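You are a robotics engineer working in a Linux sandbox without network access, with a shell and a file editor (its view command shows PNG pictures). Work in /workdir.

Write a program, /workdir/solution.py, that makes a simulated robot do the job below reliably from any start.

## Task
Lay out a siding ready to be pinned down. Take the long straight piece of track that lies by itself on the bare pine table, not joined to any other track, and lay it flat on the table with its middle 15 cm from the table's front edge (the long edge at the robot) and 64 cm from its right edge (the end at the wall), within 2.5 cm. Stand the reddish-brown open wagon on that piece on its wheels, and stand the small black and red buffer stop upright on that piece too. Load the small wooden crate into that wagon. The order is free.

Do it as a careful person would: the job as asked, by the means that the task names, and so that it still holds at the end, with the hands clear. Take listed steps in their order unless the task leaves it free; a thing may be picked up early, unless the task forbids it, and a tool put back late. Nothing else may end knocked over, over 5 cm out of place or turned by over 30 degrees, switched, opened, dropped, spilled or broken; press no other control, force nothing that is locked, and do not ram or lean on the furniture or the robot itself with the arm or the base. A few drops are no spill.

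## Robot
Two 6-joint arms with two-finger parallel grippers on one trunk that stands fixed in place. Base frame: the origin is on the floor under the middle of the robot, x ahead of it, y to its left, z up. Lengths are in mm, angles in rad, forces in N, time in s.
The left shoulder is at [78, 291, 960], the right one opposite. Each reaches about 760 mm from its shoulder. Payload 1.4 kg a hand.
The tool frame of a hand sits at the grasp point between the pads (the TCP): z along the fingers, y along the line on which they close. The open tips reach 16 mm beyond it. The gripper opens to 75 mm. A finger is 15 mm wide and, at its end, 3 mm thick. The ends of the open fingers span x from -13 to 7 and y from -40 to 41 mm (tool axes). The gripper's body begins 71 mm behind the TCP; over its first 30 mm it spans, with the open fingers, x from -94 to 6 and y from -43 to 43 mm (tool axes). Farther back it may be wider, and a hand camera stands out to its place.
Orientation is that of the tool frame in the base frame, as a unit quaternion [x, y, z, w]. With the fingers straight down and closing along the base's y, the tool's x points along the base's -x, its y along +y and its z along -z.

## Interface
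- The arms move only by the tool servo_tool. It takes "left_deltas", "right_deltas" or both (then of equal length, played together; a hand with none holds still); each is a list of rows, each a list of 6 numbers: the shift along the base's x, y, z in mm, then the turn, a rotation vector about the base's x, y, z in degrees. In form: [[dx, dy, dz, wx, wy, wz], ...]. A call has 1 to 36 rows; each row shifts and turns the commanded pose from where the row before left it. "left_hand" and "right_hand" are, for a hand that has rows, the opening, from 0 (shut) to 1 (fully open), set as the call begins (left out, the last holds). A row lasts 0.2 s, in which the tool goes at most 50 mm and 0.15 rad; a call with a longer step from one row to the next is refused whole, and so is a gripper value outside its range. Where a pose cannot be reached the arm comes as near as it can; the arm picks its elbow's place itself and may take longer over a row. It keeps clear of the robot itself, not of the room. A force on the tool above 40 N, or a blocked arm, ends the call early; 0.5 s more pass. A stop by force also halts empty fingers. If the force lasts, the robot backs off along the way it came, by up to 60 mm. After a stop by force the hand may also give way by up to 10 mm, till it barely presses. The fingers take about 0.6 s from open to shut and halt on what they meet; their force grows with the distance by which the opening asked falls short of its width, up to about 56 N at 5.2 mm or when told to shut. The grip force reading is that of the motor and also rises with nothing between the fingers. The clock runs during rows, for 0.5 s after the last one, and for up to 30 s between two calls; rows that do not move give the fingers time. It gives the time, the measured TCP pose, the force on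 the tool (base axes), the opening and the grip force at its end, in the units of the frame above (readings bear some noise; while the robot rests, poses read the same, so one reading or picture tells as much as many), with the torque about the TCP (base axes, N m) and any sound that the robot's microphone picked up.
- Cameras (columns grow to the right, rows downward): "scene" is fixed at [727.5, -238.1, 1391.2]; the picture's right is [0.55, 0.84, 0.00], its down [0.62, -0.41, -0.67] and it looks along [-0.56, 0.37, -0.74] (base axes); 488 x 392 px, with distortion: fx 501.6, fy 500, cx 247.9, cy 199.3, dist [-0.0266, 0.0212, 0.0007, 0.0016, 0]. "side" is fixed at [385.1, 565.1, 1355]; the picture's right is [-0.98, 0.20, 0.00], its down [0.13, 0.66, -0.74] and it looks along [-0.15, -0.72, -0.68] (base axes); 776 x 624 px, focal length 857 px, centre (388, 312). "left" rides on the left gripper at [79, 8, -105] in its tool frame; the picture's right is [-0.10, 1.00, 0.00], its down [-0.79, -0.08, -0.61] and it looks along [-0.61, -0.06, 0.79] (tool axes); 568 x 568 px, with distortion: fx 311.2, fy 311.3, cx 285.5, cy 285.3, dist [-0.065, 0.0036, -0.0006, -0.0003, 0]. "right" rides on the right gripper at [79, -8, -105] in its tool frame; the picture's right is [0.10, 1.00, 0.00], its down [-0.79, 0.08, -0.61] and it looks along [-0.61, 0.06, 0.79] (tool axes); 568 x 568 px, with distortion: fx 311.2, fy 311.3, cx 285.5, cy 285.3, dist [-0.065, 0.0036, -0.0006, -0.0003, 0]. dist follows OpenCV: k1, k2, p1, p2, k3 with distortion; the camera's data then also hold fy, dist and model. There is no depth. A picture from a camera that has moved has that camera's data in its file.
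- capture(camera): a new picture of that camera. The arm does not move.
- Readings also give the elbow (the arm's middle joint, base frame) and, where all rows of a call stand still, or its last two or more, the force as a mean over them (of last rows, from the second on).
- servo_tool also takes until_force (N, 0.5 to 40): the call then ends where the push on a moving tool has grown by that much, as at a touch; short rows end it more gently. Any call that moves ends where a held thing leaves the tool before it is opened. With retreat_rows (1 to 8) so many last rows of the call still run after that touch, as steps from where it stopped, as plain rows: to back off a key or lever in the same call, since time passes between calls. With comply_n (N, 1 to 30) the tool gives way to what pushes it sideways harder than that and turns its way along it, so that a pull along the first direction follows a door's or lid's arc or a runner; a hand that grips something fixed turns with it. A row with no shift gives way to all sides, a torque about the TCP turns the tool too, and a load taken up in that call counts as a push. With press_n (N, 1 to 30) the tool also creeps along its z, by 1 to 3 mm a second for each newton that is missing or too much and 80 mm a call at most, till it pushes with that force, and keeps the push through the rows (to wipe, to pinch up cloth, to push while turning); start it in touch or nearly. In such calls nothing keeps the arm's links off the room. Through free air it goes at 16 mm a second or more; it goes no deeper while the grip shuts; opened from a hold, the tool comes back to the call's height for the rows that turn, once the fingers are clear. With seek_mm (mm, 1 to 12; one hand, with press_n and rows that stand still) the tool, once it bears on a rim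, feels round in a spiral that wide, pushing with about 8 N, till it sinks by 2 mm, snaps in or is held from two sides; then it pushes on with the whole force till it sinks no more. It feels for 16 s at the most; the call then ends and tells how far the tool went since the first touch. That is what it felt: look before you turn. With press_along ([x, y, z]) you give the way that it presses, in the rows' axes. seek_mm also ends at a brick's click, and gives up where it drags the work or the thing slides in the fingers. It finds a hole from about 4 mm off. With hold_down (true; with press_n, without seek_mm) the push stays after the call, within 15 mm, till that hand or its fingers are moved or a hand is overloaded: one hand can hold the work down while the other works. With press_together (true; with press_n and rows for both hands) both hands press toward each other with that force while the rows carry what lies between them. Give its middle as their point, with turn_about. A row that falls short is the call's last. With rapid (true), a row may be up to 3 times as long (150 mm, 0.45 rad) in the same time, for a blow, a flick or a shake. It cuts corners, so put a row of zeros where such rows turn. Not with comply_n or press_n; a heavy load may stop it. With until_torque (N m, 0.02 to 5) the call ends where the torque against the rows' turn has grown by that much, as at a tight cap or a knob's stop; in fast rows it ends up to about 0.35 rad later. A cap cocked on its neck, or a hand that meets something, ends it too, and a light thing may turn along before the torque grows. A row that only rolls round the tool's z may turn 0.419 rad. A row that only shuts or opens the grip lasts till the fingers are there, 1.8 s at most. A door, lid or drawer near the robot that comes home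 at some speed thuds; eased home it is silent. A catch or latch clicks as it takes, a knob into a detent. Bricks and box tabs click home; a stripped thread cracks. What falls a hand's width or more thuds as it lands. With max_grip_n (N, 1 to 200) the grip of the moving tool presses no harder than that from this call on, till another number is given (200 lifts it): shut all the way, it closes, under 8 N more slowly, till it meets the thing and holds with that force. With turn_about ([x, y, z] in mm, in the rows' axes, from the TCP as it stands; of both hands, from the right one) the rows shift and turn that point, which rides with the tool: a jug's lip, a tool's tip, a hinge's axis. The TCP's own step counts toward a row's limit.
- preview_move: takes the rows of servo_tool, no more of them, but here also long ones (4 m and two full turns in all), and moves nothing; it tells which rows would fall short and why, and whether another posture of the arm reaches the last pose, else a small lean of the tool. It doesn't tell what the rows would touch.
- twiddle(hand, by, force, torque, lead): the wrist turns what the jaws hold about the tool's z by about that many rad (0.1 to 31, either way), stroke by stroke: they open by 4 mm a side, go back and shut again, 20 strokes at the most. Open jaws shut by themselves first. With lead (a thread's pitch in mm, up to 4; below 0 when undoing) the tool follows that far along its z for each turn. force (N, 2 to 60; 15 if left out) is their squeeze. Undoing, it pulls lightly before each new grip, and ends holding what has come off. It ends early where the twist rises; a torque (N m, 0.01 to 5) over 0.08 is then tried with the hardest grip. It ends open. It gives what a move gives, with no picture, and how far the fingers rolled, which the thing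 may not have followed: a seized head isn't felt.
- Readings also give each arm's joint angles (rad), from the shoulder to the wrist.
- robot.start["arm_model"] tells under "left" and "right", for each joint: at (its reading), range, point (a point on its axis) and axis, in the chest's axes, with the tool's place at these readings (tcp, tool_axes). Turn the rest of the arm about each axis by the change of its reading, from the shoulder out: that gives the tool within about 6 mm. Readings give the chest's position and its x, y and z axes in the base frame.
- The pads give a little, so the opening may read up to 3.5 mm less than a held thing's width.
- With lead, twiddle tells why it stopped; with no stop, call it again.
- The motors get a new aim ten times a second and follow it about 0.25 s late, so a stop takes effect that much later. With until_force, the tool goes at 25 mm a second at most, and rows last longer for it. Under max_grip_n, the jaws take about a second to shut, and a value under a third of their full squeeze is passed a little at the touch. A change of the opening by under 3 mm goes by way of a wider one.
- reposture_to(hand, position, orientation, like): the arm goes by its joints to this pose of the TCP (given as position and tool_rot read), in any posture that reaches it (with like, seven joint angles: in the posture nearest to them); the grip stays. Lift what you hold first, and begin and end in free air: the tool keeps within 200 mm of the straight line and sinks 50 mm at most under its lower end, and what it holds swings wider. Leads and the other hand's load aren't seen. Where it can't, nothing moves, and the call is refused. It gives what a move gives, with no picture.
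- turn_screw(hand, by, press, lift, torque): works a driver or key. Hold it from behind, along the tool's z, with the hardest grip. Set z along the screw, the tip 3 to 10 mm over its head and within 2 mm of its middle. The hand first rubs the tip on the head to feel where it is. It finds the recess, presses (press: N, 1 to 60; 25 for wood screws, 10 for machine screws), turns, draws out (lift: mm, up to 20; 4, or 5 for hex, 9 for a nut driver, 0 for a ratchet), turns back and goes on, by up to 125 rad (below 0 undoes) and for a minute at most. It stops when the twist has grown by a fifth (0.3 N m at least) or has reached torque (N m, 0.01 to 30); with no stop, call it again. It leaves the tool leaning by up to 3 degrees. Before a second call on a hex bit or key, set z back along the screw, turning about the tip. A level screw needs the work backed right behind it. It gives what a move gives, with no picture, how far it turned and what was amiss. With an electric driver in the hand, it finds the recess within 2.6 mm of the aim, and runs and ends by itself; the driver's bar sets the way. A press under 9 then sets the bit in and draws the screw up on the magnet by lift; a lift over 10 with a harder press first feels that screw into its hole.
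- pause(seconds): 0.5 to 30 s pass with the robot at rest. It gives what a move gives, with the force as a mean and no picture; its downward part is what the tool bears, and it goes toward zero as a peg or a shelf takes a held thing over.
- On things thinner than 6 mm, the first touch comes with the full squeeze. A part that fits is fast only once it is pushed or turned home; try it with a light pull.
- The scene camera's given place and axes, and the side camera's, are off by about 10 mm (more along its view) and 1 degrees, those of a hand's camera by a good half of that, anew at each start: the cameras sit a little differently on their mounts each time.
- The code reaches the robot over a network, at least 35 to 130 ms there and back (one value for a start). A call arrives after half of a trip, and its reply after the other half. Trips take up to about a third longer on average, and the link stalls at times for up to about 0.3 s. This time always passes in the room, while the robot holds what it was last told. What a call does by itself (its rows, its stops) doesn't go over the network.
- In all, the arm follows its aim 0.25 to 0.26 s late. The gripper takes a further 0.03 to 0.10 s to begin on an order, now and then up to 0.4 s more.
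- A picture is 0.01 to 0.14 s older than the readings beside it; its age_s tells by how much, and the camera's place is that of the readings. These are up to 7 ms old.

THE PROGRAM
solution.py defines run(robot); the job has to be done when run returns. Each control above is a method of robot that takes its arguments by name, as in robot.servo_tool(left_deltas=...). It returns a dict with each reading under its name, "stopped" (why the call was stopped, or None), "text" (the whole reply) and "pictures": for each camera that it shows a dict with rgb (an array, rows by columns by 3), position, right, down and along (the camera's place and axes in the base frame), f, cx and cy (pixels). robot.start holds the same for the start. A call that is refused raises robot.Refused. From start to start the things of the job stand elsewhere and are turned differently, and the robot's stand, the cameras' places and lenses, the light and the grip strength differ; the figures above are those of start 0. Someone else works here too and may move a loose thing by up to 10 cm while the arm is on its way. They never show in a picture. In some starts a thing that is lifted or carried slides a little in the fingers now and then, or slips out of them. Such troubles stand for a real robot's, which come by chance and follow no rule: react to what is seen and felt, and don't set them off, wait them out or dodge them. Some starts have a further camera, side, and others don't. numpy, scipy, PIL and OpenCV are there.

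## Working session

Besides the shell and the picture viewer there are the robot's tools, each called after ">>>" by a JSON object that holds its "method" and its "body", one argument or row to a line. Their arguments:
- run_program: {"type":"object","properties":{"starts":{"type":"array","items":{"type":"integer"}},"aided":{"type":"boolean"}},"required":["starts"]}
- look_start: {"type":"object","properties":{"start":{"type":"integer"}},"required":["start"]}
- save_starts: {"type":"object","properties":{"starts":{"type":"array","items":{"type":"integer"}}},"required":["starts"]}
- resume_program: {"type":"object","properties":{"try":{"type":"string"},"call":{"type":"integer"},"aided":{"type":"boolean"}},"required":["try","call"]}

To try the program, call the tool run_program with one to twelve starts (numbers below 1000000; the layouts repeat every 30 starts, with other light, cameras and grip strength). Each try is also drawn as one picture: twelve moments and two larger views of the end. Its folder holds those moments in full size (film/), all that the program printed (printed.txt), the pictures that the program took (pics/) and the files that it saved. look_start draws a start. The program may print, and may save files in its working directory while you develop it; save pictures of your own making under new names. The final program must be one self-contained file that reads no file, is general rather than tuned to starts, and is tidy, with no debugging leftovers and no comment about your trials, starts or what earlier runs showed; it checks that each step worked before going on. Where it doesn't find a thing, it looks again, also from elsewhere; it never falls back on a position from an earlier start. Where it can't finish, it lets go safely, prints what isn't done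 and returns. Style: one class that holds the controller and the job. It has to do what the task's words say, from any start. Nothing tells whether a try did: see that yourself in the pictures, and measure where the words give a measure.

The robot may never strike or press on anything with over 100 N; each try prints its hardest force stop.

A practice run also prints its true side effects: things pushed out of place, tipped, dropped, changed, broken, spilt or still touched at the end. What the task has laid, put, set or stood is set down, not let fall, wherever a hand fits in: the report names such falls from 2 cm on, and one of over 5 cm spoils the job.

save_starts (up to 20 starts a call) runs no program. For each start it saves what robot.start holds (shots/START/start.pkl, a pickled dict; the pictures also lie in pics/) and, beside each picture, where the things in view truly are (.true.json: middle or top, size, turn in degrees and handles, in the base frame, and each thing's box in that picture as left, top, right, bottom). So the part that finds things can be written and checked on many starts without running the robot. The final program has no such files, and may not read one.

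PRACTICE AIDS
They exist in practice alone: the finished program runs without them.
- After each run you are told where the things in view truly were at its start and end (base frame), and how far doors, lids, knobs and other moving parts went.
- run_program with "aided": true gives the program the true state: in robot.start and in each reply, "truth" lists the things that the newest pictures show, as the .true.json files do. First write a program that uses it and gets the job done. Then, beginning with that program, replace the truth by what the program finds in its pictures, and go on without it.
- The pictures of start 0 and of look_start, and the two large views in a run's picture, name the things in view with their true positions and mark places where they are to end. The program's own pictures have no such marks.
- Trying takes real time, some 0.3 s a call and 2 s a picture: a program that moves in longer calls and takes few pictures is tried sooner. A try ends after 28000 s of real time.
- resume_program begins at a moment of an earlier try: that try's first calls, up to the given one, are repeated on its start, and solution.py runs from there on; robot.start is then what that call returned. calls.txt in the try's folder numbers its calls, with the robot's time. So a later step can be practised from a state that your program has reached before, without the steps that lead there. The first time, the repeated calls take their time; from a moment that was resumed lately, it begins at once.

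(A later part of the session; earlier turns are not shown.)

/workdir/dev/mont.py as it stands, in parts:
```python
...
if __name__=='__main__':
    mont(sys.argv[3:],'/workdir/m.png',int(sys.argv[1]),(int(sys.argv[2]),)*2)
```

```bash
cd /workdir; head -120 runs/011_start3/log.txt | cut -c1-230
```

```text
 10    22s chart True table -44.8 142.0 seam/board/end/right 163.5 272.3 510.4 993.6 ['tr', 'wa', 'bu', 'cr'] off -1.2 -1.8 1.0 -1.0 -2.1 1.5 | 1.5 1.5 3.7 -1.1 -2.8 -0.4
 10    22s TRANSFER buffer stop aside
 13    38s   look l tip 215.9 124.6 56.9  tr(319.3 68.8 -0.1) bu(203.3 124.9 153.0) f91p91b69t188b98 T 
 13    38s grasp buffer stop left cost 1.5 hold -12.4 0.0 8.5 0.0 0.0 180.0 gap 50.0 to None 203.6 218.7 0.0 0.0 0.0 180.0
 15    42s     settle x1 -0.6 0.8 -1.2 0.4 0.2 0.0
 16    42s   look l tip 214.8 118.3 25.3  tr(317.3 68.8 0.1) wa(311.0 159.9 15.0) bu(202.9 124.8 153.0) cr(431.3 184.1 2.7) f60p99t150w40b119c12 T 
 17    43s     settle x1 -0.1 0.4 -1.5 0.2 0.2 0.0
 18    43s   look l tip 214.0 118.1 9.9  tr(317.3 68.7 0.1) wa(312.2 160.1 17.4) bu(203.2 124.7 153.1) f52p107t141w34b125 T 
 20    47s   held gap 29.2 -12.7 0.0 -9.9 0.0 0.2 -180.0
 21    48s     settle x1 -0.6 0.2 1.6 -0.0 -0.4 0.0
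 22    48s   look l tip 212.8 118.8 26.0  tr(317.3 69.0 0.2) wa(310.4 160.8 16.5) cr(430.4 184.5 2.3) HELD(1.5 -0.6 1.9 -0.4 3.2 0.8) at(202.6 123.3 18.1 1.3 3.4 153.8) f66p103t126w53c9 T stop rel -118.8 55.2 28.0 yaw -26 tilt 1
 24    51s   look l tip 214.9 216.3 28.7  tr(317.3 68.7 0.1) HELD(1.4 -0.6 2.2 -0.3 3.4 0.8) at(204.1 216.0 20.3 0.3 -0.3 179.7) f39p107b109t116 T stop rel -119.5 146.4 32.0 yaw 0 tilt 4
 25    53s     settle x1 1.3 0.2 -0.1 0.3 -0.4 0.2
 26    53s   look l tip 213.1 218.8 14.4  tr(313.4 68.5 0.1) HELD(1.2 -0.6 2.3 -0.3 4.0 0.8) at(202.1 218.4 6.2 -0.1 1.0 179.9) f26p113b111t97 T stop rel -120.9 149.2 18.0 yaw 0 tilt 4
 27    55s   release at 205.6 219.4 -1.6 -0.0 -0.2 -180.0 F [2.5, -1.4, 3.1]
 31    59s   look l tip 215.0 220.6 57.0  tr(309.4 68.9 0.1) wa(310.1 162.0 14.3) bu(203.1 220.1 -179.6) cr(432.0 182.6 -2.7) f35p102b107t120w44b84c11 T 
 31    59s DONE buffer stop placed False rel -106.1 151.4 0.0 0.0 0.0 -179.7 goal 353.6 150.0 T stop rel -118.1 150.6 9.0 yaw 0 tilt 0
 31    59s TRANSFER wagon aside
 33    64s   look l tip 314.3 163.7 60.2  tr(309.4 68.7 -0.2) wa(314.3 161.3 14.9) bu(207.0 220.0 -179.7) cr(434.6 183.6 2.3) f60p80b104b18t211w95b37c26 T 
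 33    64s grasp wagon left cost 2.0 hold 0.0 0.0 12.8 0.0 -8.0 0.0 gap 53.0 to None 293.6 218.7 0.0 0.0 0.0 0.0
 38    72s     settle x4 -5.0 -0.7 -2.4 -0.3 1.0 -0.0
 39    72s   look l tip 319.0 161.7 36.7  tr(313.3 68.7 -0.2) wa(313.9 161.2 14.3) cr(433.4 183.5 1.0) f54p74b84t234w117c24 T 
 43    76s     settle x4 1.5 0.4 0.7 -0.2 -0.5 0.0
 44    76s   look l tip 312.3 161.3 34.6  tr(313.3 68.7 -0.2) wa(313.9 161.3 14.2) bu(206.5 219.9 -179.7) cr(432.2 183.0 -0.3) f53p75b85t236w109b51c19 T 
 48    81s     settle x4 0.4 0.4 1.1 0.2 -0.1 0.0
 49    81s   look l tip 313.1 160.0 11.1  tr(309.4 68.7 -0.3) wa(313.8 161.1 14.6) bu(206.3 219.8 -179.2) cr(432.9 182.0 7.8) f42p71b63t212w81b55c15 T 
 51    85s   held gap 32.4 -0.6 0.0 -11.1 0.0 7.8 0.0
 52    86s     settle x1 1.6 -0.2 1.2 0.2 -0.3 -0.0
 53    86s   look l tip 315.2 159.9 28.1  tr(313.3 68.6 -0.2) bu(205.9 220.0 -179.7) cr(430.8 183.2 4.5) HELD(-5.1 0.0 1.6 -0.1 1.4 -0.4) at(311.0 158.8 18.0 -0.8 1.6 13.5) f60p60b85t252b47c15 T wagon rel -12.0 89.8 32.0 yaw 14 ti
 55    88s   look l tip 297.2 217.6 25.0  tr(313.4 68.6 -0.2) bu(208.3 219.9 -179.8) cr(434.8 183.3 -6.7) HELD(-4.9 0.2 1.1 0.0 1.4 -0.3) at(293.3 217.7 14.3 0.0 0.4 0.1) f44p110b106b21t108b119c6 T wagon rel -32.5 148.5 30.0 yaw 0
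 57    90s     settle x2 -0.7 -0.1 -0.6 0.0 0.3 0.3
 58    90s   look l tip 297.7 219.0 17.3  tr(313.4 68.5 -0.1) bu(207.5 219.9 -179.2) cr(435.0 182.1 -0.7) HELD(-4.9 0.2 1.2 0.1 1.4 -0.3) at(293.9 219.2 6.7 -0.0 -0.2 -0.2) f40p112b108t94b97c10 T wagon rel -31.1 149.9 23.0 yaw 0 t
 59    92s   release at 294.0 218.8 0.2 -0.0 -0.3 0.2 F [1.1, 0.1, 1.8]
 63    97s   look l tip 296.5 219.5 56.7  tr(311.5 68.8 -0.2) wa(294.8 219.8 0.5) bu(208.9 219.9 -180.0) cr(435.3 182.8 -4.8) f38p134b102b22t124w114b96c16 T 
 63    97s DONE wagon placed False rel -17.1 150.9 0.0 0.0 0.0 0.7 goal 353.6 150.0 T wagon rel -31.8 150.6 16.0 yaw 0 tilt 0
 63    97s TRANSFER crate aside
 66   108s   look r tip 439.7 183.7 57.6  wa(292.7 220.3 -0.0) cr(432.7 184.4 2.1) p185b65b27w75c34 T 
 66   108s grasp crate right cost 3.7 hold 0.0 0.0 10.9 24.0 -0.0 90.0 gap 38.0 to None 413.6 218.7 0.0 0.0 0.0 0.0
 69   113s     settle x2 -0.5 0.7 0.4 0.2 -0.2 0.2
 70   113s   look r tip 432.4 183.3 22.4  wa(291.2 221.1 0.8) cr(431.8 184.7 2.4) p187b41w84c35 T 
 74   118s     settle x4 0.2 -0.8 0.1 -0.1 0.0 -0.1
 75   118s   look r tip 431.4 185.8 10.7  wa(291.0 221.8 0.7) cr(432.0 184.6 2.3) p188b33w87c26 T 
 77   122s   held gap 17.6 -5.5 0.0 -9.2 0.0 24.1 -90.0
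 79   124s     settle x2 -0.3 -1.0 -3.0 -0.2 -0.2 0.0
 80   124s   look r tip 430.4 186.6 31.0  wa(292.5 220.8 0.5) HELD(2.1 0.2 -1.5 -0.0 5.7 -0.0) at(430.1 187.8 19.8 -5.6 -0.2 2.9) p187b60b17w90 T crate rel 105.4 115.3 30.0 yaw -87 tilt 0
 82   126s   look r tip 414.9 217.0 32.6  wa(292.3 221.0 0.6) HELD(2.3 0.1 -1.2 -0.0 3.8 -0.0) at(414.8 219.4 21.9 2.2 0.1 -0.3) p186b63b28w94 T crate rel 89.8 146.4 31.0 yaw -90 tilt 6
 84   130s     settle x2 0.9 0.0 0.4 0.2 0.3 -0.1
 85   130s   look r tip 412.9 216.9 16.6  wa(292.3 221.5 0.4) HELD(1.0 0.1 -0.4 -0.0 1.0 -0.1) at(412.8 217.3 5.9 2.6 -0.3 0.1) p188b58b25w96 T crate rel 87.7 145.7 15.0 yaw -90 tilt 4
 86   132s   release at 413.9 219.6 -1.2 0.3 -0.2 0.1 F [-7.1, -4.1, 1.5]
 90   137s   look r tip 412.6 217.7 50.1  wa(293.2 220.0 0.2) cr(414.4 217.4 1.6) p187b81b15w96c32 T 
 90   137s DONE crate placed False rel 102.4 148.9 0.0 0.0 0.0 1.8 goal 353.6 150.0 T crate rel 89.1 148.5 8.0 yaw -90 tilt 0
 90   137s look_over ['track', 'wagon', 'buffer stop', 'crate']
 92   144s   look r tip 222.3 135.2 159.9  tr(326.8 69.0 -0.1) wa(293.4 218.6 0.6) bu(207.1 220.1 -180.1) cr(414.6 218.6 2.3) f98p135b105b24t186w55b57c16 T 
 92   144s TRANSFER track 
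 94   148s   look r tip 325.7 68.5 60.7  tr(325.5 69.2 -0.1) wa(293.1 219.5 0.1) cr(414.2 218.4 2.8) f90p106b49b26t257w72c18 T 
 94   148s grasp track right cost 0.0 hold 0.0 0.0 0.0 0.0 0.0 0.0 gap 50.0 to None 353.6 150.0 0.0 0.0 0.0 0.0
 96   153s     settle x1 0.1 -0.5 -1.2 -0.1 0.1 -0.2
 97   153s   look r tip 325.2 69.1 13.8  tr(319.6 68.9 -0.2) cr(414.1 218.6 3.3) f106p113b24b14t268c28 T 
101   158s     settle x4 -0.3 -1.6 -0.9 -0.2 -0.0 0.1
102   158s   look r tip 320.0 70.2 12.8  tr(317.6 69.0 -0.2) cr(413.2 218.5 3.6) f106p117b23b15t269c27 T 
105   161s     settle x3 0.4 -0.1 0.9 -0.0 -0.1 0.2
106   161s   look r tip 317.5 68.8 11.4  tr(315.7 68.9 -0.2) cr(413.5 219.1 4.9) f106p111b21b14t268c23 T 
108   164s     settle x2 0.4 -0.9 -0.2 -0.0 0.1 -0.1
109   164s   look r tip 315.6 70.2 3.4  tr(315.7 69.0 -0.2) cr(413.4 218.8 10.3) f107p103b19b14t268c21 T 
112   169s   held gap 29.5 -0.4 0.0 -3.1 0.0 0.0 0.0
114   171s     settle x2 0.5 1.3 0.4 0.0 0.0 -0.1
115   171s   look r tip 315.0 66.3 20.3  cr(412.8 218.0 4.7) HELD(0.0 0.1 0.2 -0.0 0.2 -0.1) at(314.6 66.3 17.3 0.0 0.1 -0.0) f110p124b27b14c23 T track rel 0.0 0.0 20.0 yaw 0 tilt 0
117   174s   look r tip 351.0 150.9 23.1  wa(293.2 219.1 -0.1) HELD(0.0 0.0 0.3 -0.0 0.3 -0.1) at(350.6 150.9 20.3 -0.1 0.2 0.5) f63b90b14w144 T track rel -0.0 0.0 23.0 yaw 0 tilt 0
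121   179s     settle x4 -0.3 0.1 1.6 -0.1 -0.0 0.1
122   179s   look r tip 354.3 149.0 6.9  wa(293.2 219.3 -0.1) HELD(0.0 0.0 0.4 -0.0 0.4 -0.1) at(354.0 149.0 4.1 0.0 0.1 -0.2) f45b75b14w128 T track rel 0.0 0.0 7.0 yaw 0 tilt 1
123   181s   release at 354.4 150.3 0.8 0.0 -0.2 -0.0 F [-6.3, -4.5, 0.6]
127   185s   look r tip 354.4 149.7 56.4  tr(364.1 150.3 -0.2) wa(293.5 218.7 0.2) f86b100b29t263w130 T 
127   185s DONE track placed False rel 0.0 0.0 0.0 0.0 0.0 0.0 goal 353.6 150.0 T track rel -0.0 0.0 2.0 yaw 0 tilt 0
127   185s look_over ['track', 'wagon', 'buffer stop', 'crate']
129   188s   look r tip 224.9 132.9 159.2  tr(365.4 150.7 -0.0) wa(293.9 218.8 0.5) bu(207.6 220.1 -179.5) cr(416.5 218.7 3.9) f98p51b105b23t165w54b57c16 T 
129   188s TRANSFER track 
131   191s   look r tip 362.5 151.4 62.1  tr(363.8 150.4 -0.2) wa(293.3 218.7 0.1) f85b110b31t253w135 T 
131   191s grasp track right cost 0.1 hold 0.0 0.0 0.0 0.0 0.0 0.0 gap 50.0 to None 353.6 150.0 0.0 0.0 0.0 0.0
134   197s     settle x2 -0.3 -0.8 -0.2 -0.1 -0.2 0.2
135   197s   look r tip 364.5 150.3 12.3  tr(361.9 150.2 -0.2) wa(293.0 219.1 -0.1) f48b73b14t268w148 T 
137   199s     settle x2 -1.1 -0.0 0.6 -0.0 0.2 -0.1
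138   199s   look r tip 363.6 148.9 11.4  tr(361.8 149.8 0.1) wa(291.2 218.5 0.2) f50b71b14t268w141 T 
141   202s     settle x3 -0.6 0.2 -0.1 0.1 0.0 -0.0
142   202s   look r tip 362.6 150.5 3.2  tr(359.9 150.0 -0.0) wa(292.5 218.8 0.1) f39b67b14t267w142 T 
144   205s     settle x2 -0.4 0.6 0.2 0.1 0.1 -0.1
145   205s   look r tip 361.1 149.5 2.6  tr(363.8 150.2 -0.0) wa(290.7 219.0 -0.0) f39b66b11t268w124 T 
148   208s     settle x3 0.0 -0.2 0.6 -0.1 -0.1 -0.1
149   208s   look r tip 363.0 150.7 2.4  tr(367.7 150.1 -0.3) wa(294.0 219.3 -0.2) f36b66b13t268w137 T 
153   213s     settle x4 0.3 1.0 0.5 0.1 -0.2 0.0
154   213s   look r tip 367.0 148.9 2.4  tr(367.7 150.2 -0.2) wa(293.2 219.3 -0.1) f40b66b14t268w121 T 
157   217s   held gap 29.5 0.3 0.0 -1.9 0.0 -0.3 -0.0
159   220s     settle x2 -0.6 -0.6 -2.0 0.0 0.1 -0.0
160   220s   look r tip 367.5 149.4 21.7  wa(293.3 219.0 -0.1) cr(414.0 217.1 3.4) HELD(0.0 0.1 -0.8 -0.0 0.2 -0.4) at(367.9 149.5 19.0 0.0 0.2 -0.1) f63b90b16w143c23 T track rel -0.0 0.0 22.0 yaw 0 tilt 0
162   221s   look r tip 355.5 150.4 22.3  wa(291.8 218.6 0.1) cr(413.1 217.2 2.2) HELD(0.0 0.0 -0.9 -0.0 0.1 -0.4) at(355.9 150.5 19.5 0.4 0.0 -0.4) f60b93b14w170c17 T track rel -0.0 0.0 22.0 yaw 0 tilt 0
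165   225s     settle x3 -0.4 -0.9 0.4 -0.1 0.1 -0.0
166   225s   look r tip 354.2 150.9 8.6  wa(291.4 218.8 0.0) HELD(0.0 0.0 -0.8 -0.0 0.3 -0.4) at(354.5 150.9 5.9 0.1 -0.1 -0.1) f44b78b14w135 T track rel -0.0 0.0 9.0 yaw 0 tilt 0
167   227s   release at 353.9 150.8 0.1 0.3 0.0 0.1 F [-0.2, 0.8, 1.4]
171   232s   look r tip 352.0 149.8 52.3  tr(359.8 151.1 -0.0) wa(292.6 218.6 0.1) f82b98b27t258w138 T 
171   232s DONE track placed True rel 0.0 -0.0 0.0 0.0 0.0 0.0 goal 353.6 150.0 T track rel -0.0 0.0 2.0 yaw 0 tilt 0
171   232s TRANSFER wagon 
174   242s   look l tip 292.7 220.0 57.6  tr(356.7 151.7 0.1) wa(295.0 219.7 0.4) bu(209.1 220.0 -179.7) cr(416.6 217.1 3.0) f36b107b21t238w112b104c16 T 
174   242s grasp wagon left cost 2.3 hold 0.0 0.0 12.8 0.0 -8.0 0.0 gap 53.0 to track -75.0 0.0 5.2 0.0 0.0 0.0
178   250s     settle x3 -0.1 -0.5 0.0 -0.0 -0.2 -0.1
179   250s   look l tip 294.8 218.5 34.7  tr(356.5 151.5 0.2) wa(294.8 219.5 0.5) bu(208.8 219.8 -179.7) cr(415.7 217.5 2.8) f37b95b31t223w120b113c22 T 
182   254s     settle x3 0.2 0.0 1.3 -0.0 -0.0 0.3
183   254s   look l tip 294.0 218.4 11.3  tr(354.5 151.4 0.1) wa(294.0 219.5 0.5) bu(207.9 219.8 -180.0) cr(412.7 218.3 -3.0) f29b101t206w123b117c11 T 
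185   257s   held gap 32.4 -1.6 0.0 -11.2 0.0 7.8 0.0
187   260s     settle x2 -1.3 0.4 -1.6 0.0 0.3 -0.2
188   260s   look l tip 295.1 219.5 31.5  tr(354.5 151.0 0.2) bu(208.0 219.5 -179.8) cr(414.1 217.1 -2.5) HELD(-0.6 0.2 2.7 0.0 0.9 0.0) at(294.2 219.6 22.8 0.1 0.6 0.4) f46b104b44t228b107c11 T wagon rel -55.9 68.6 38.0 yaw 1 tilt
190   262s   look l tip 279.3 153.6 26.7  tr(350.6 150.9 0.2) bu(206.4 219.4 -179.5) HELD(-0.7 0.2 2.8 -0.0 1.0 0.0) at(278.4 153.8 18.0 0.3 0.3 0.4) f60b98t126b115 T wagon rel -70.7 2.8 32.0 yaw 1 tilt 1
194   266s     settle x4 -0.1 0.1 -0.1 0.1 -0.1 0.1
195   266s   look l tip 276.5 149.7 20.3  tr(350.9 150.9 0.2) bu(205.7 219.4 -179.5) HELD(-0.7 0.2 2.8 -0.0 1.1 0.1) at(275.5 149.9 11.7 -0.2 0.1 0.1) f58b88t133b114 T wagon rel -72.8 -0.7 26.0 yaw 0 tilt 1
199   270s     settle x4 -1.4 0.2 0.2 0.0 -0.1 -0.2
200   270s   look l tip 278.2 150.0 16.8  tr(349.0 150.0 0.4) bu(205.8 219.4 -179.4) HELD(-0.7 0.2 2.8 -0.0 1.1 0.0) at(277.3 150.1 8.1 -0.0 0.1 0.3) f56b85t126b112 T wagon rel -71.4 -0.7 22.0 yaw 0 tilt 1
203   274s     settle x3 0.5 0.0 0.7 -0.0 0.0 0.0
204   274s   look l tip 274.2 149.3 15.9  tr(351.1 150.0 0.4) bu(206.0 219.4 -179.6) HELD(-0.6 0.2 2.9 0.0 1.0 0.0) at(273.4 149.5 7.3 0.1 -0.0 0.3) f55b81t133b105 T wagon rel -75.0 -1.4 21.0 yaw 0 tilt 1
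208   278s     settle x4 2.1 0.7 1.1 0.2 -0.5 -0.0
209   278s   look l tip 274.8 148.4 16.2  tr(350.5 150.1 0.5) bu(205.3 219.3 -179.5) HELD(-0.7 0.2 2.8 -0.0 1.2 0.1) at(273.8 148.6 7.5 -0.3 0.5 0.5) f58b80t139b110 T wagon rel -74.2 -2.1 22.0 yaw 1 tilt 0
213   282s     settle x4 2.6 -0.4 0.3 0.1 -0.3 0.1
214   282s   look l tip 273.8 148.8 16.0  tr(350.6 149.6 0.7) bu(205.4 219.3 -179.5) HELD(-0.6 0.2 2.9 -0.0 1.0 0.0) at(272.9 148.9 7.4 -0.2 0.2 0.2) f57b81t132b109 T wagon rel -74.2 0.6 21.0 yaw -1 tilt 0
```

View /workdir/runs/011_start3/film.png

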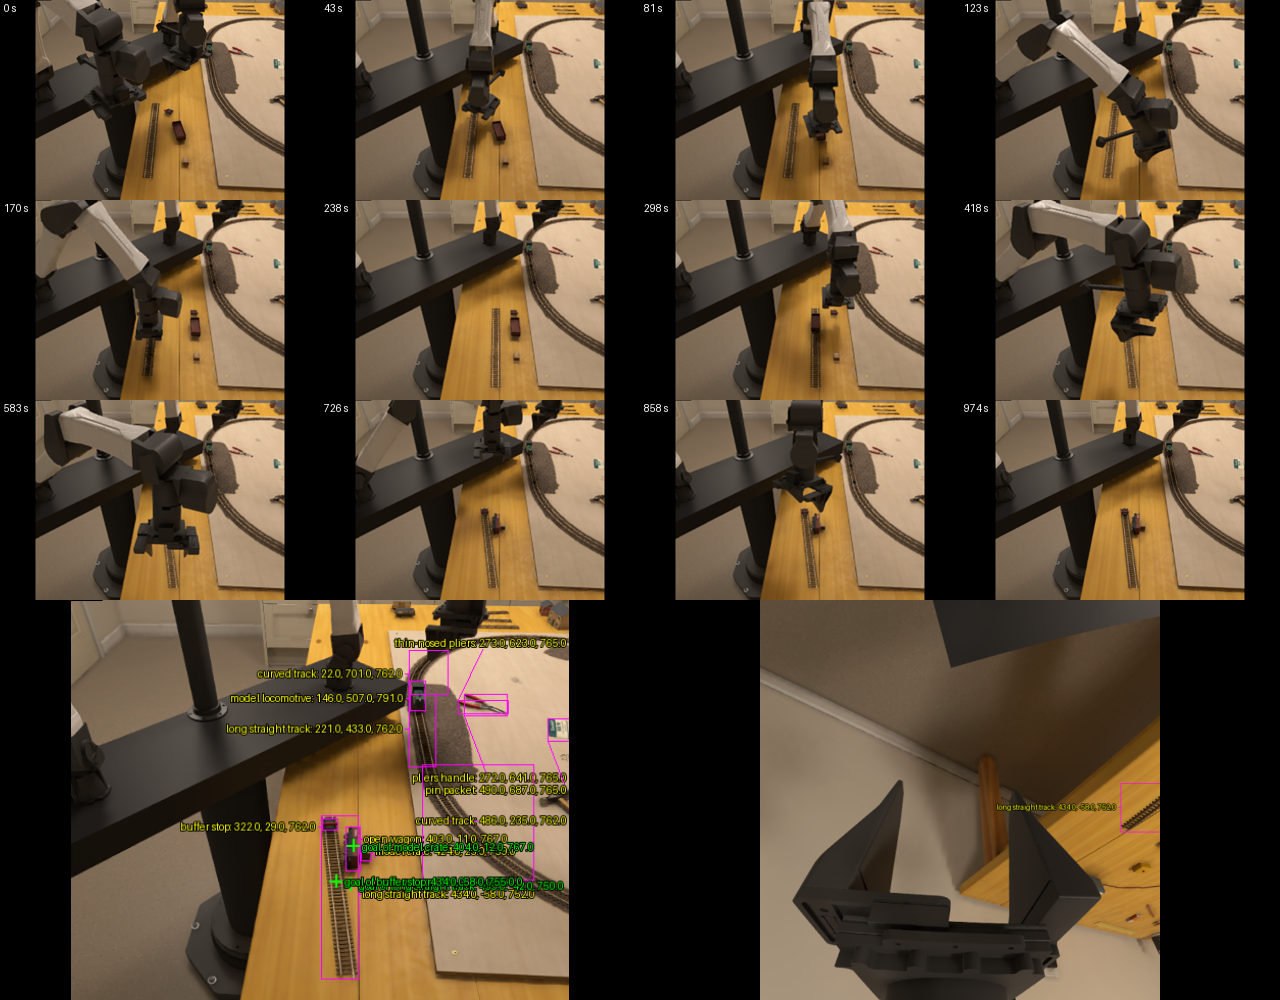

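```bash
cd /workdir; sed -n 121,215p runs/011_start3/log.txt | cut -c1-250
```

```text
218   286s     settle x4 0.9 0.2 0.2 -0.1 -0.2 0.0
219   286s   look l tip 275.6 149.0 17.2  tr(351.0 149.3 0.6) bu(205.8 219.2 -179.5) HELD(-0.8 0.2 2.8 -0.0 1.3 0.0) at(274.5 149.2 8.5 0.1 0.5 0.7) f57b84t140b106 T wagon rel -72.8 0.6 23.0 yaw 0 tilt 0
220   288s   release at 278.3 148.7 7.2 0.1 -0.4 0.5 F [-0.8, 1.1, 1.9]
224   292s   look l tip 277.3 149.2 55.9  tr(353.3 149.7 0.5) wa(279.2 149.7 0.6) bu(205.3 219.6 -179.5) f64b107b20t139w105b109 T 
224   292s DONE wagon placed True rel -74.1 0.7 5.2 0.0 0.0 0.0 goal 353.6 150.0 T wagon rel -68.6 0.5 21.0 yaw 0 tilt 0
224   292s TRANSFER buffer stop 
226   294s   look l tip 217.3 218.1 55.0  tr(345.4 150.5 0.6) bu(203.7 220.0 -179.7) cr(412.3 216.6 -2.1) f33p46b100t78b84c11 T 
226   294s grasp buffer stop left cost 1.2 hold -12.4 0.0 8.5 0.0 0.0 180.0 gap 50.0 to track -140.0 0.0 5.2 0.0 0.0 180.0
230   301s     settle x3 0.9 0.3 -0.8 0.1 -0.2 0.2
231   301s   look l tip 215.1 220.5 25.0  bu(203.3 220.0 -179.9) f28p57b99b96 T 
232   303s     settle x1 -0.0 -0.2 -0.7 0.1 0.2 -0.1
233   303s   look l tip 215.8 220.4 9.3  bu(203.5 220.1 -179.7) f15p60b100b107 T 
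235   307s   held gap 29.2 -12.2 0.0 -9.3 0.0 0.1 -180.0
236   309s     settle x1 1.3 -0.8 2.7 0.1 -0.7 -0.1
237   309s   look l tip 213.7 219.7 36.2  tr(345.5 146.5 -1.0) wa(278.0 150.1 0.8) HELD(2.5 -0.5 0.5 -0.3 3.9 0.5) at(203.9 219.1 27.5 -0.6 4.5 -179.4) f37p53b106t47w40 T stop rel -142.3 71.1 39.0 yaw 0 tilt 1
239   311s   look l tip 216.1 150.1 43.4  tr(345.5 150.1 0.5) wa(279.1 150.4 1.0) HELD(1.5 -0.3 2.3 -0.3 1.4 0.3) at(205.9 149.7 35.7 -0.3 -2.8 -179.6) f73p41b127t37w35 T stop rel -142.1 1.8 44.0 yaw 0 tilt 4
241   314s     settle x2 0.2 0.1 0.6 -0.1 -0.1 0.1
242   314s   look l tip 215.8 149.3 17.9  tr(345.4 144.0 -1.7) wa(279.0 150.2 1.0) HELD(1.1 -0.5 2.8 -0.1 1.9 0.4) at(204.9 148.8 11.2 0.3 0.6 -179.3) f62p46b86t5w46 T stop rel -141.4 1.1 19.0 yaw 0 tilt 2
243   316s   release at 205.7 148.1 4.3 -0.2 -0.1 178.8 F [0.2, 0.9, 2.1]
247   320s   look l tip 214.6 147.6 56.7  tr(345.5 150.3 0.6) wa(279.8 150.4 0.5) bu(205.4 148.8 180.3) f70p40b113t26w76b53 T 
247   320s DONE buffer stop placed True rel -140.1 -0.0 5.2 0.0 0.0 179.7 goal 353.6 150.0 T stop rel -141.4 1.1 12.0 yaw -2 tilt 0
247   320s TRANSFER crate 
249   324s   look l tip 414.7 213.8 63.8  tr(352.9 149.0 0.8) cr(414.8 216.4 3.0) f52p7b83b63r21t191c49 T 
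252   335s   look r tip 417.5 215.4 57.3  tr(353.0 150.4 0.6) cr(414.1 217.1 -0.1) b138b14t307c35 T 
252   335s grasp crate right cost 3.0 hold 0.0 0.0 10.9 24.0 -0.0 90.0 gap 38.0 to wagon 0.0 0.0 17.0 0.0 0.0 0.0
255   341s     settle x2 0.6 -0.1 -0.3 0.2 -0.1 -0.1
256   341s   look r tip 413.1 216.8 23.4  tr(350.7 150.2 0.7) cr(414.8 219.0 0.3) b119b18t357c35 T 
260   345s     settle x4 0.8 1.1 -0.6 0.5 -0.1 0.1
261   345s   look r tip 413.6 218.4 23.9  tr(350.7 150.4 0.6) cr(415.1 216.2 0.2) b118b18t360c30 T 
264   349s     settle x3 -0.5 1.0 -0.2 0.1 0.1 -0.1
265   349s   look r tip 413.1 215.9 22.7  tr(350.7 150.4 0.5) cr(415.0 218.9 0.6) b118b17t357c36 T 
269   353s     settle x4 -0.8 -0.7 -0.0 -0.2 0.1 0.2
270   353s   look r tip 415.9 218.9 22.5  tr(352.6 150.4 0.6) cr(414.4 215.9 0.9) b115b17t360c32 T 
271   355s     settle x1 -0.0 0.0 1.0 -0.1 0.2 0.1
272   355s   look r tip 415.1 216.3 11.0  tr(354.6 150.8 0.6) cr(414.1 216.8 0.6) b106b14t366c19 T 
274   359s   held gap 17.3 -4.0 0.0 -10.2 0.0 24.1 -90.0
275   361s     settle x1 -0.8 -0.1 3.8 0.2 0.1 0.2
276   361s   look r tip 415.1 216.7 48.3  tr(352.7 150.3 0.6) HELD(1.4 0.1 -1.5 -0.0 5.2 -0.0) at(415.0 219.0 36.5 -5.5 -0.2 0.9) b119b32t321 T crate rel 66.2 66.7 44.0 yaw -90 tilt 0
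278   365s   look r tip 284.4 146.4 58.6  tr(343.0 150.9 0.6) wa(281.6 150.9 0.5) bu(208.1 144.7 182.4) HELD(0.0 0.1 -0.7 0.0 0.2 -0.0) at(284.4 148.3 47.1 5.5 0.1 0.1) p26b151b41t131w97b25 T crate rel -65.1 -0.3 54.0 yaw 89 tilt 6
282   370s     settle x4 0.5 0.1 0.5 0.0 -0.1 -0.1
283   370s   look r tip 281.2 150.3 50.5  tr(343.1 150.8 0.7) wa(281.9 150.8 0.7) bu(208.0 143.6 185.8) HELD(-2.7 0.0 -1.2 0.0 0.0 -0.0) at(281.3 148.9 37.3 0.1 -0.0 0.6) p29b158b44t125w100b28 T crate rel -67.8 2.6 45.0 yaw -90 tilt 4
285   372s     settle x2 -0.2 -0.2 -0.3 0.0 0.1 0.0
286   372s   look r tip 281.7 152.7 52.6  tr(342.5 150.8 0.7) wa(282.1 150.8 0.7) bu(209.0 146.0 180.4) HELD(-2.9 -0.0 -0.7 -0.0 -1.0 0.0) at(281.7 150.8 39.7 0.9 -0.1 0.7) p29b158b44t129w96b31 T crate rel -68.5 4.7 47.0 yaw -90 tilt 4
290   377s     settle x4 0.9 1.7 -0.7 0.1 0.0 0.2
291   377s   look r tip 280.4 151.2 39.0  tr(344.6 134.6 4.5) HELD(-5.9 -0.1 -0.8 0.1 -1.4 0.0) at(280.6 146.4 25.0 0.5 0.0 0.7) p60b152b43t225 T crate rel -68.8 24.5 33.0 yaw 86 tilt 4
295   382s     settle x4 -0.2 1.3 2.4 0.3 -0.2 0.1
296   382s   look r tip 281.6 154.2 35.8  tr(350.8 131.8 5.5) bu(212.0 115.8 185.7) HELD(-4.6 -0.0 0.7 -0.0 -3.7 0.0) at(281.6 149.8 23.7 1.9 0.1 0.7) p46b149b45t202b41 T crate rel -67.8 31.3 30.0 yaw 85 tilt 5
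298   385s     settle x2 -0.2 -0.2 0.5 0.1 0.2 -0.1
299   385s   look r tip 281.8 156.1 37.0  tr(345.2 131.2 5.5) bu(210.4 115.1 189.0) HELD(-2.3 0.0 -1.0 -0.0 0.0 0.0) at(281.8 154.1 24.3 -3.8 -0.2 0.9) p67b150b46t200b35 T crate rel -66.3 32.6 32.0 yaw 85 tilt 7
302   388s     settle x3 -0.0 -0.4 -0.6 0.1 0.0 0.1
303   388s   look r tip 282.5 151.5 38.3  tr(345.5 126.6 6.9) bu(211.4 108.5 187.2) HELD(-4.9 0.1 -1.5 -0.0 -1.0 0.0) at(282.4 148.1 23.9 1.0 -0.0 0.6) p92b151b44t245b49 T crate rel -64.9 34.3 33.0 yaw 84 tilt 3
305   391s     settle x2 -0.0 -0.4 0.2 0.1 -0.4 0.1
306   391s   look r tip 282.2 155.4 40.2  tr(341.8 126.2 6.9) bu(211.9 108.5 187.3) HELD(-2.2 0.1 -1.1 -0.0 0.2 -0.0) at(282.1 154.1 27.3 -1.3 0.3 0.6) p97b154b45t241b41 T crate rel -65.2 37.9 35.0 yaw 84 tilt 4
307   393s   release at 282.2 151.3 17.3 -0.3 -0.1 0.7 F [3.8, 3.0, -0.9]
311   398s   look r tip 283.2 149.9 58.7  tr(339.8 124.2 7.3) bu(211.7 106.1 187.6) p131b150b31t255b49 T 
311   398s DONE crate placed False rel -53.7 34.2 22.2 0.0 0.0 -6.7 goal 353.6 150.0 T crate rel -59.0 59.2 9.0 yaw 79 tilt 90
311   398s look_over ['wagon', 'crate']
313   404s   look r tip 223.9 137.2 158.8  tr(355.1 125.7 7.3) bu(212.6 108.1 187.7) cr(289.1 177.0 -1.0) f97p101b104b24t138b46c17 T 
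315   407s   look r tip 389.0 128.6 162.3  tr(352.9 125.5 7.2) cr(287.8 176.1 0.1) f95p103b94b52t173c12 T 
317   411s   look r tip 86.9 131.9 158.3  tr(356.3 125.5 7.2) bu(214.1 106.3 190.0) cr(292.8 176.3 -0.2) f47p116b105t72b20c13 T 
319   418s   look r tip 442.7 125.6 163.0  tr(356.1 125.8 7.4) f25p122b99b37r14t244 T 
321   421s   look r tip 264.3 128.6 157.5  tr(352.7 125.5 7.2) bu(210.6 107.2 187.2) f45p167b114t207b44 T 
323   425s   look r tip 520.3 135.5 163.6  f94p83b35b30r49 T 
326   437s   look l tip 360.2 133.6 167.6  tr(354.0 125.9 7.2) f131p103b38b32r37t241 T 
328   443s   look l tip 146.3 121.8 150.6  tr(350.6 124.6 6.7) bu(207.6 108.3 185.2) cr(285.7 177.4 8.2) f142p118b136t34b17c14 T 
330   445s look_over ['wagon']
332   448s   look l tip 224.2 134.4 161.8  tr(354.2 125.7 7.3) bu(211.6 107.8 187.8) cr(288.2 176.6 -3.5) f121p100b99b30t142b41c20 T 
335   459s   look r tip 398.2 125.9 159.2  tr(353.0 125.5 7.3) f93p113b93b50t170 T 
337   463s   look r tip 81.7 131.6 156.3  tr(356.2 125.4 7.2) bu(213.6 108.4 182.2) cr(293.3 177.5 9.3) f42p116b106t68b16c13 T 
339   470s   look r tip 441.5 126.8 159.4  tr(356.0 125.7 7.4) f25p123b100b38r13t246 T 
341   474s   look r tip 265.9 130.1 162.4  tr(351.8 125.6 7.2) bu(209.8 107.1 187.2) f40p167b116t205b42 T 
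343   478s   look r tip 519.7 132.1 163.2  f93p84b38b29r48 T 
346   490s   look l tip 355.2 133.5 163.3  tr(354.1 125.9 7.2) bu(214.3 108.8 186.7) f132p110b43b30r36t242b35 T 
348   495s   look l tip 151.0 121.8 156.6  tr(351.1 124.7 6.7) bu(208.9 107.6 188.1) cr(286.6 177.4 5.5) f140p115b139t38b22c14 T 
350   497s look_over ['wagon']
352   500s   look l tip 223.3 134.9 161.0  tr(354.1 125.7 7.3) bu(211.4 107.9 187.7) cr(287.8 176.7 -2.4) f119p99b99b29t140b42c20 T 
355   511s   look r tip 397.3 126.8 158.8  tr(352.7 125.5 7.2) f96p105b92b50t171 T 
357   515s   look r tip 82.1 132.8 155.3  tr(356.7 125.4 7.2) bu(214.5 109.7 182.0) cr(292.5 177.3 9.6) f45p115b106t68b28c11 T 
359   523s   look r tip 440.8 125.3 166.3  tr(364.8 126.9 7.3) f28p122b100b37r14t243 T 
361   526s   look r tip 265.6 130.5 157.3  tr(352.3 125.6 7.2) bu(210.1 107.0 185.8) f41p164b116t208b41 T 
363   530s   look r tip 519.9 133.6 163.7  f95p83b38b30r49 T 
366   542s   look l tip 357.3 134.7 165.3  tr(354.3 125.9 7.2) bu(214.5 108.9 186.4) f133p106b41b30r36t241b32 T 
368   547s   look l tip 150.5 121.3 154.1  tr(352.0 124.7 6.7) bu(209.5 108.0 187.0) cr(286.5 177.5 13.9) f138p115b138t35b23c11 T 
370   550s look_over ['wagon']
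372   553s   look l tip 222.1 133.6 160.5  tr(354.2 125.7 7.3) bu(211.4 107.8 187.5) cr(288.1 176.8 0.1) f121p98b100b29t142b41c20 T 
375   564s   look r tip 396.1 126.7 159.5  tr(352.8 125.6 7.2) f96p102b93b51t171 T 
377   568s   look r tip 83.7 133.8 155.6  tr(356.6 125.4 7.2) bu(213.8 106.6 190.0) cr(292.1 176.8 6.2) f46p117b105t71b22c12 T 
379   575s   look r tip 440.2 125.0 165.1  tr(364.8 127.0 7.3) f28p123b100b37r13t245 T 
381   578s   look r tip 266.9 131.6 157.3  tr(352.7 125.5 7.2) bu(210.6 107.2 186.8) f38p167b116t212b45 T 
383   583s   look r tip 518.9 129.8 158.4  f94p82b41b28r48 T 
386   594s   look l tip 359.3 134.4 162.2  tr(354.2 125.9 7.2) bu(214.4 108.8 187.3) cr(289.8 171.0 -0.7) f134p105b42b29r34t243b33c5 T 
388   600s   look l tip 149.6 121.1 158.2  tr(352.7 124.7 6.7) bu(210.0 108.5 185.6) cr(287.3 177.2 4.7) f140p114b140t37b17c15 T 
390   603s look_over ['wagon']
392   606s   look l tip 221.5 135.4 160.3  tr(354.8 125.7 7.3) bu(211.9 107.8 187.1) cr(288.4 176.6 -1.5) f117p98b99b28t139b42c19 T 
395   617s   look r tip 397.4 128.0 160.3  tr(352.9 125.5 7.2) f96p108b92b51t170 T 
```

```bash
cd /workdir; cat dev/mont.py; cat > dev/crop.py <<'E'
import sys,cv2,numpy as np
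# crop.py RUN x0 y0 x1 y1 scale cols nos...
run=sys.argv[1]; x0,y0,x1,y1=map(int,sys.argv[2:6]); sc=float(sys.argv[6]); cols=int(sys.argv[7]); ims=[]
for n in sys.argv[8:]:
    im=cv2.imread('/workdir/runs/%s/ov_%03d.jpg'%(run,int(n)))[y0:y1,x0:x1]
    im=cv2.resize(im,None,fx=sc,fy=sc,interpolation=cv2.INTER_CUBIC); im=(255*(im/255.)**0.75).astype(np.uint8)
    cv2.putText(im,n,(4,16),0,0.55,(255,255,255),2); ims.append(im)
while len(ims)%cols: ims.append(ims[0]*0)
cv2.imwrite('/workdir/m.png',np.vstack([np.hstack(ims[i:i+cols]) for i in range(0,len(ims),cols)]))
E
python3 dev/crop.py 011_start3 170 170 400 380 1.8 3 272 276 278 283 286 291
```

```text
import sys
from PIL import Image, ImageDraw
def mont(files,out,cols=3,sz=None,crop=None):
    ims=[Image.open(f).convert('RGB') for f in files]
    if crop: ims=[i.crop(crop) for i in ims]
    sz=sz or ims[0].size
    rows=(len(ims)+cols-1)//cols
    W=Image.new('RGB',(sz[0]*cols,sz[1]*rows))
    for k,(i,f) in enumerate(zip(ims,files)):
        i=i.resize(sz,Image.LANCZOS); ImageDraw.Draw(i).text((3,3),f.split('/')[-1],fill=(0,255,255))
        W.paste(i,((k%cols)*sz[0],(k//cols)*sz[1]))
    W.save(out)
if __name__=='__main__':
    mont(sys.argv[3:],'/workdir/m.png',int(sys.argv[1]),(int(sys.argv[2]),)*2)
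```

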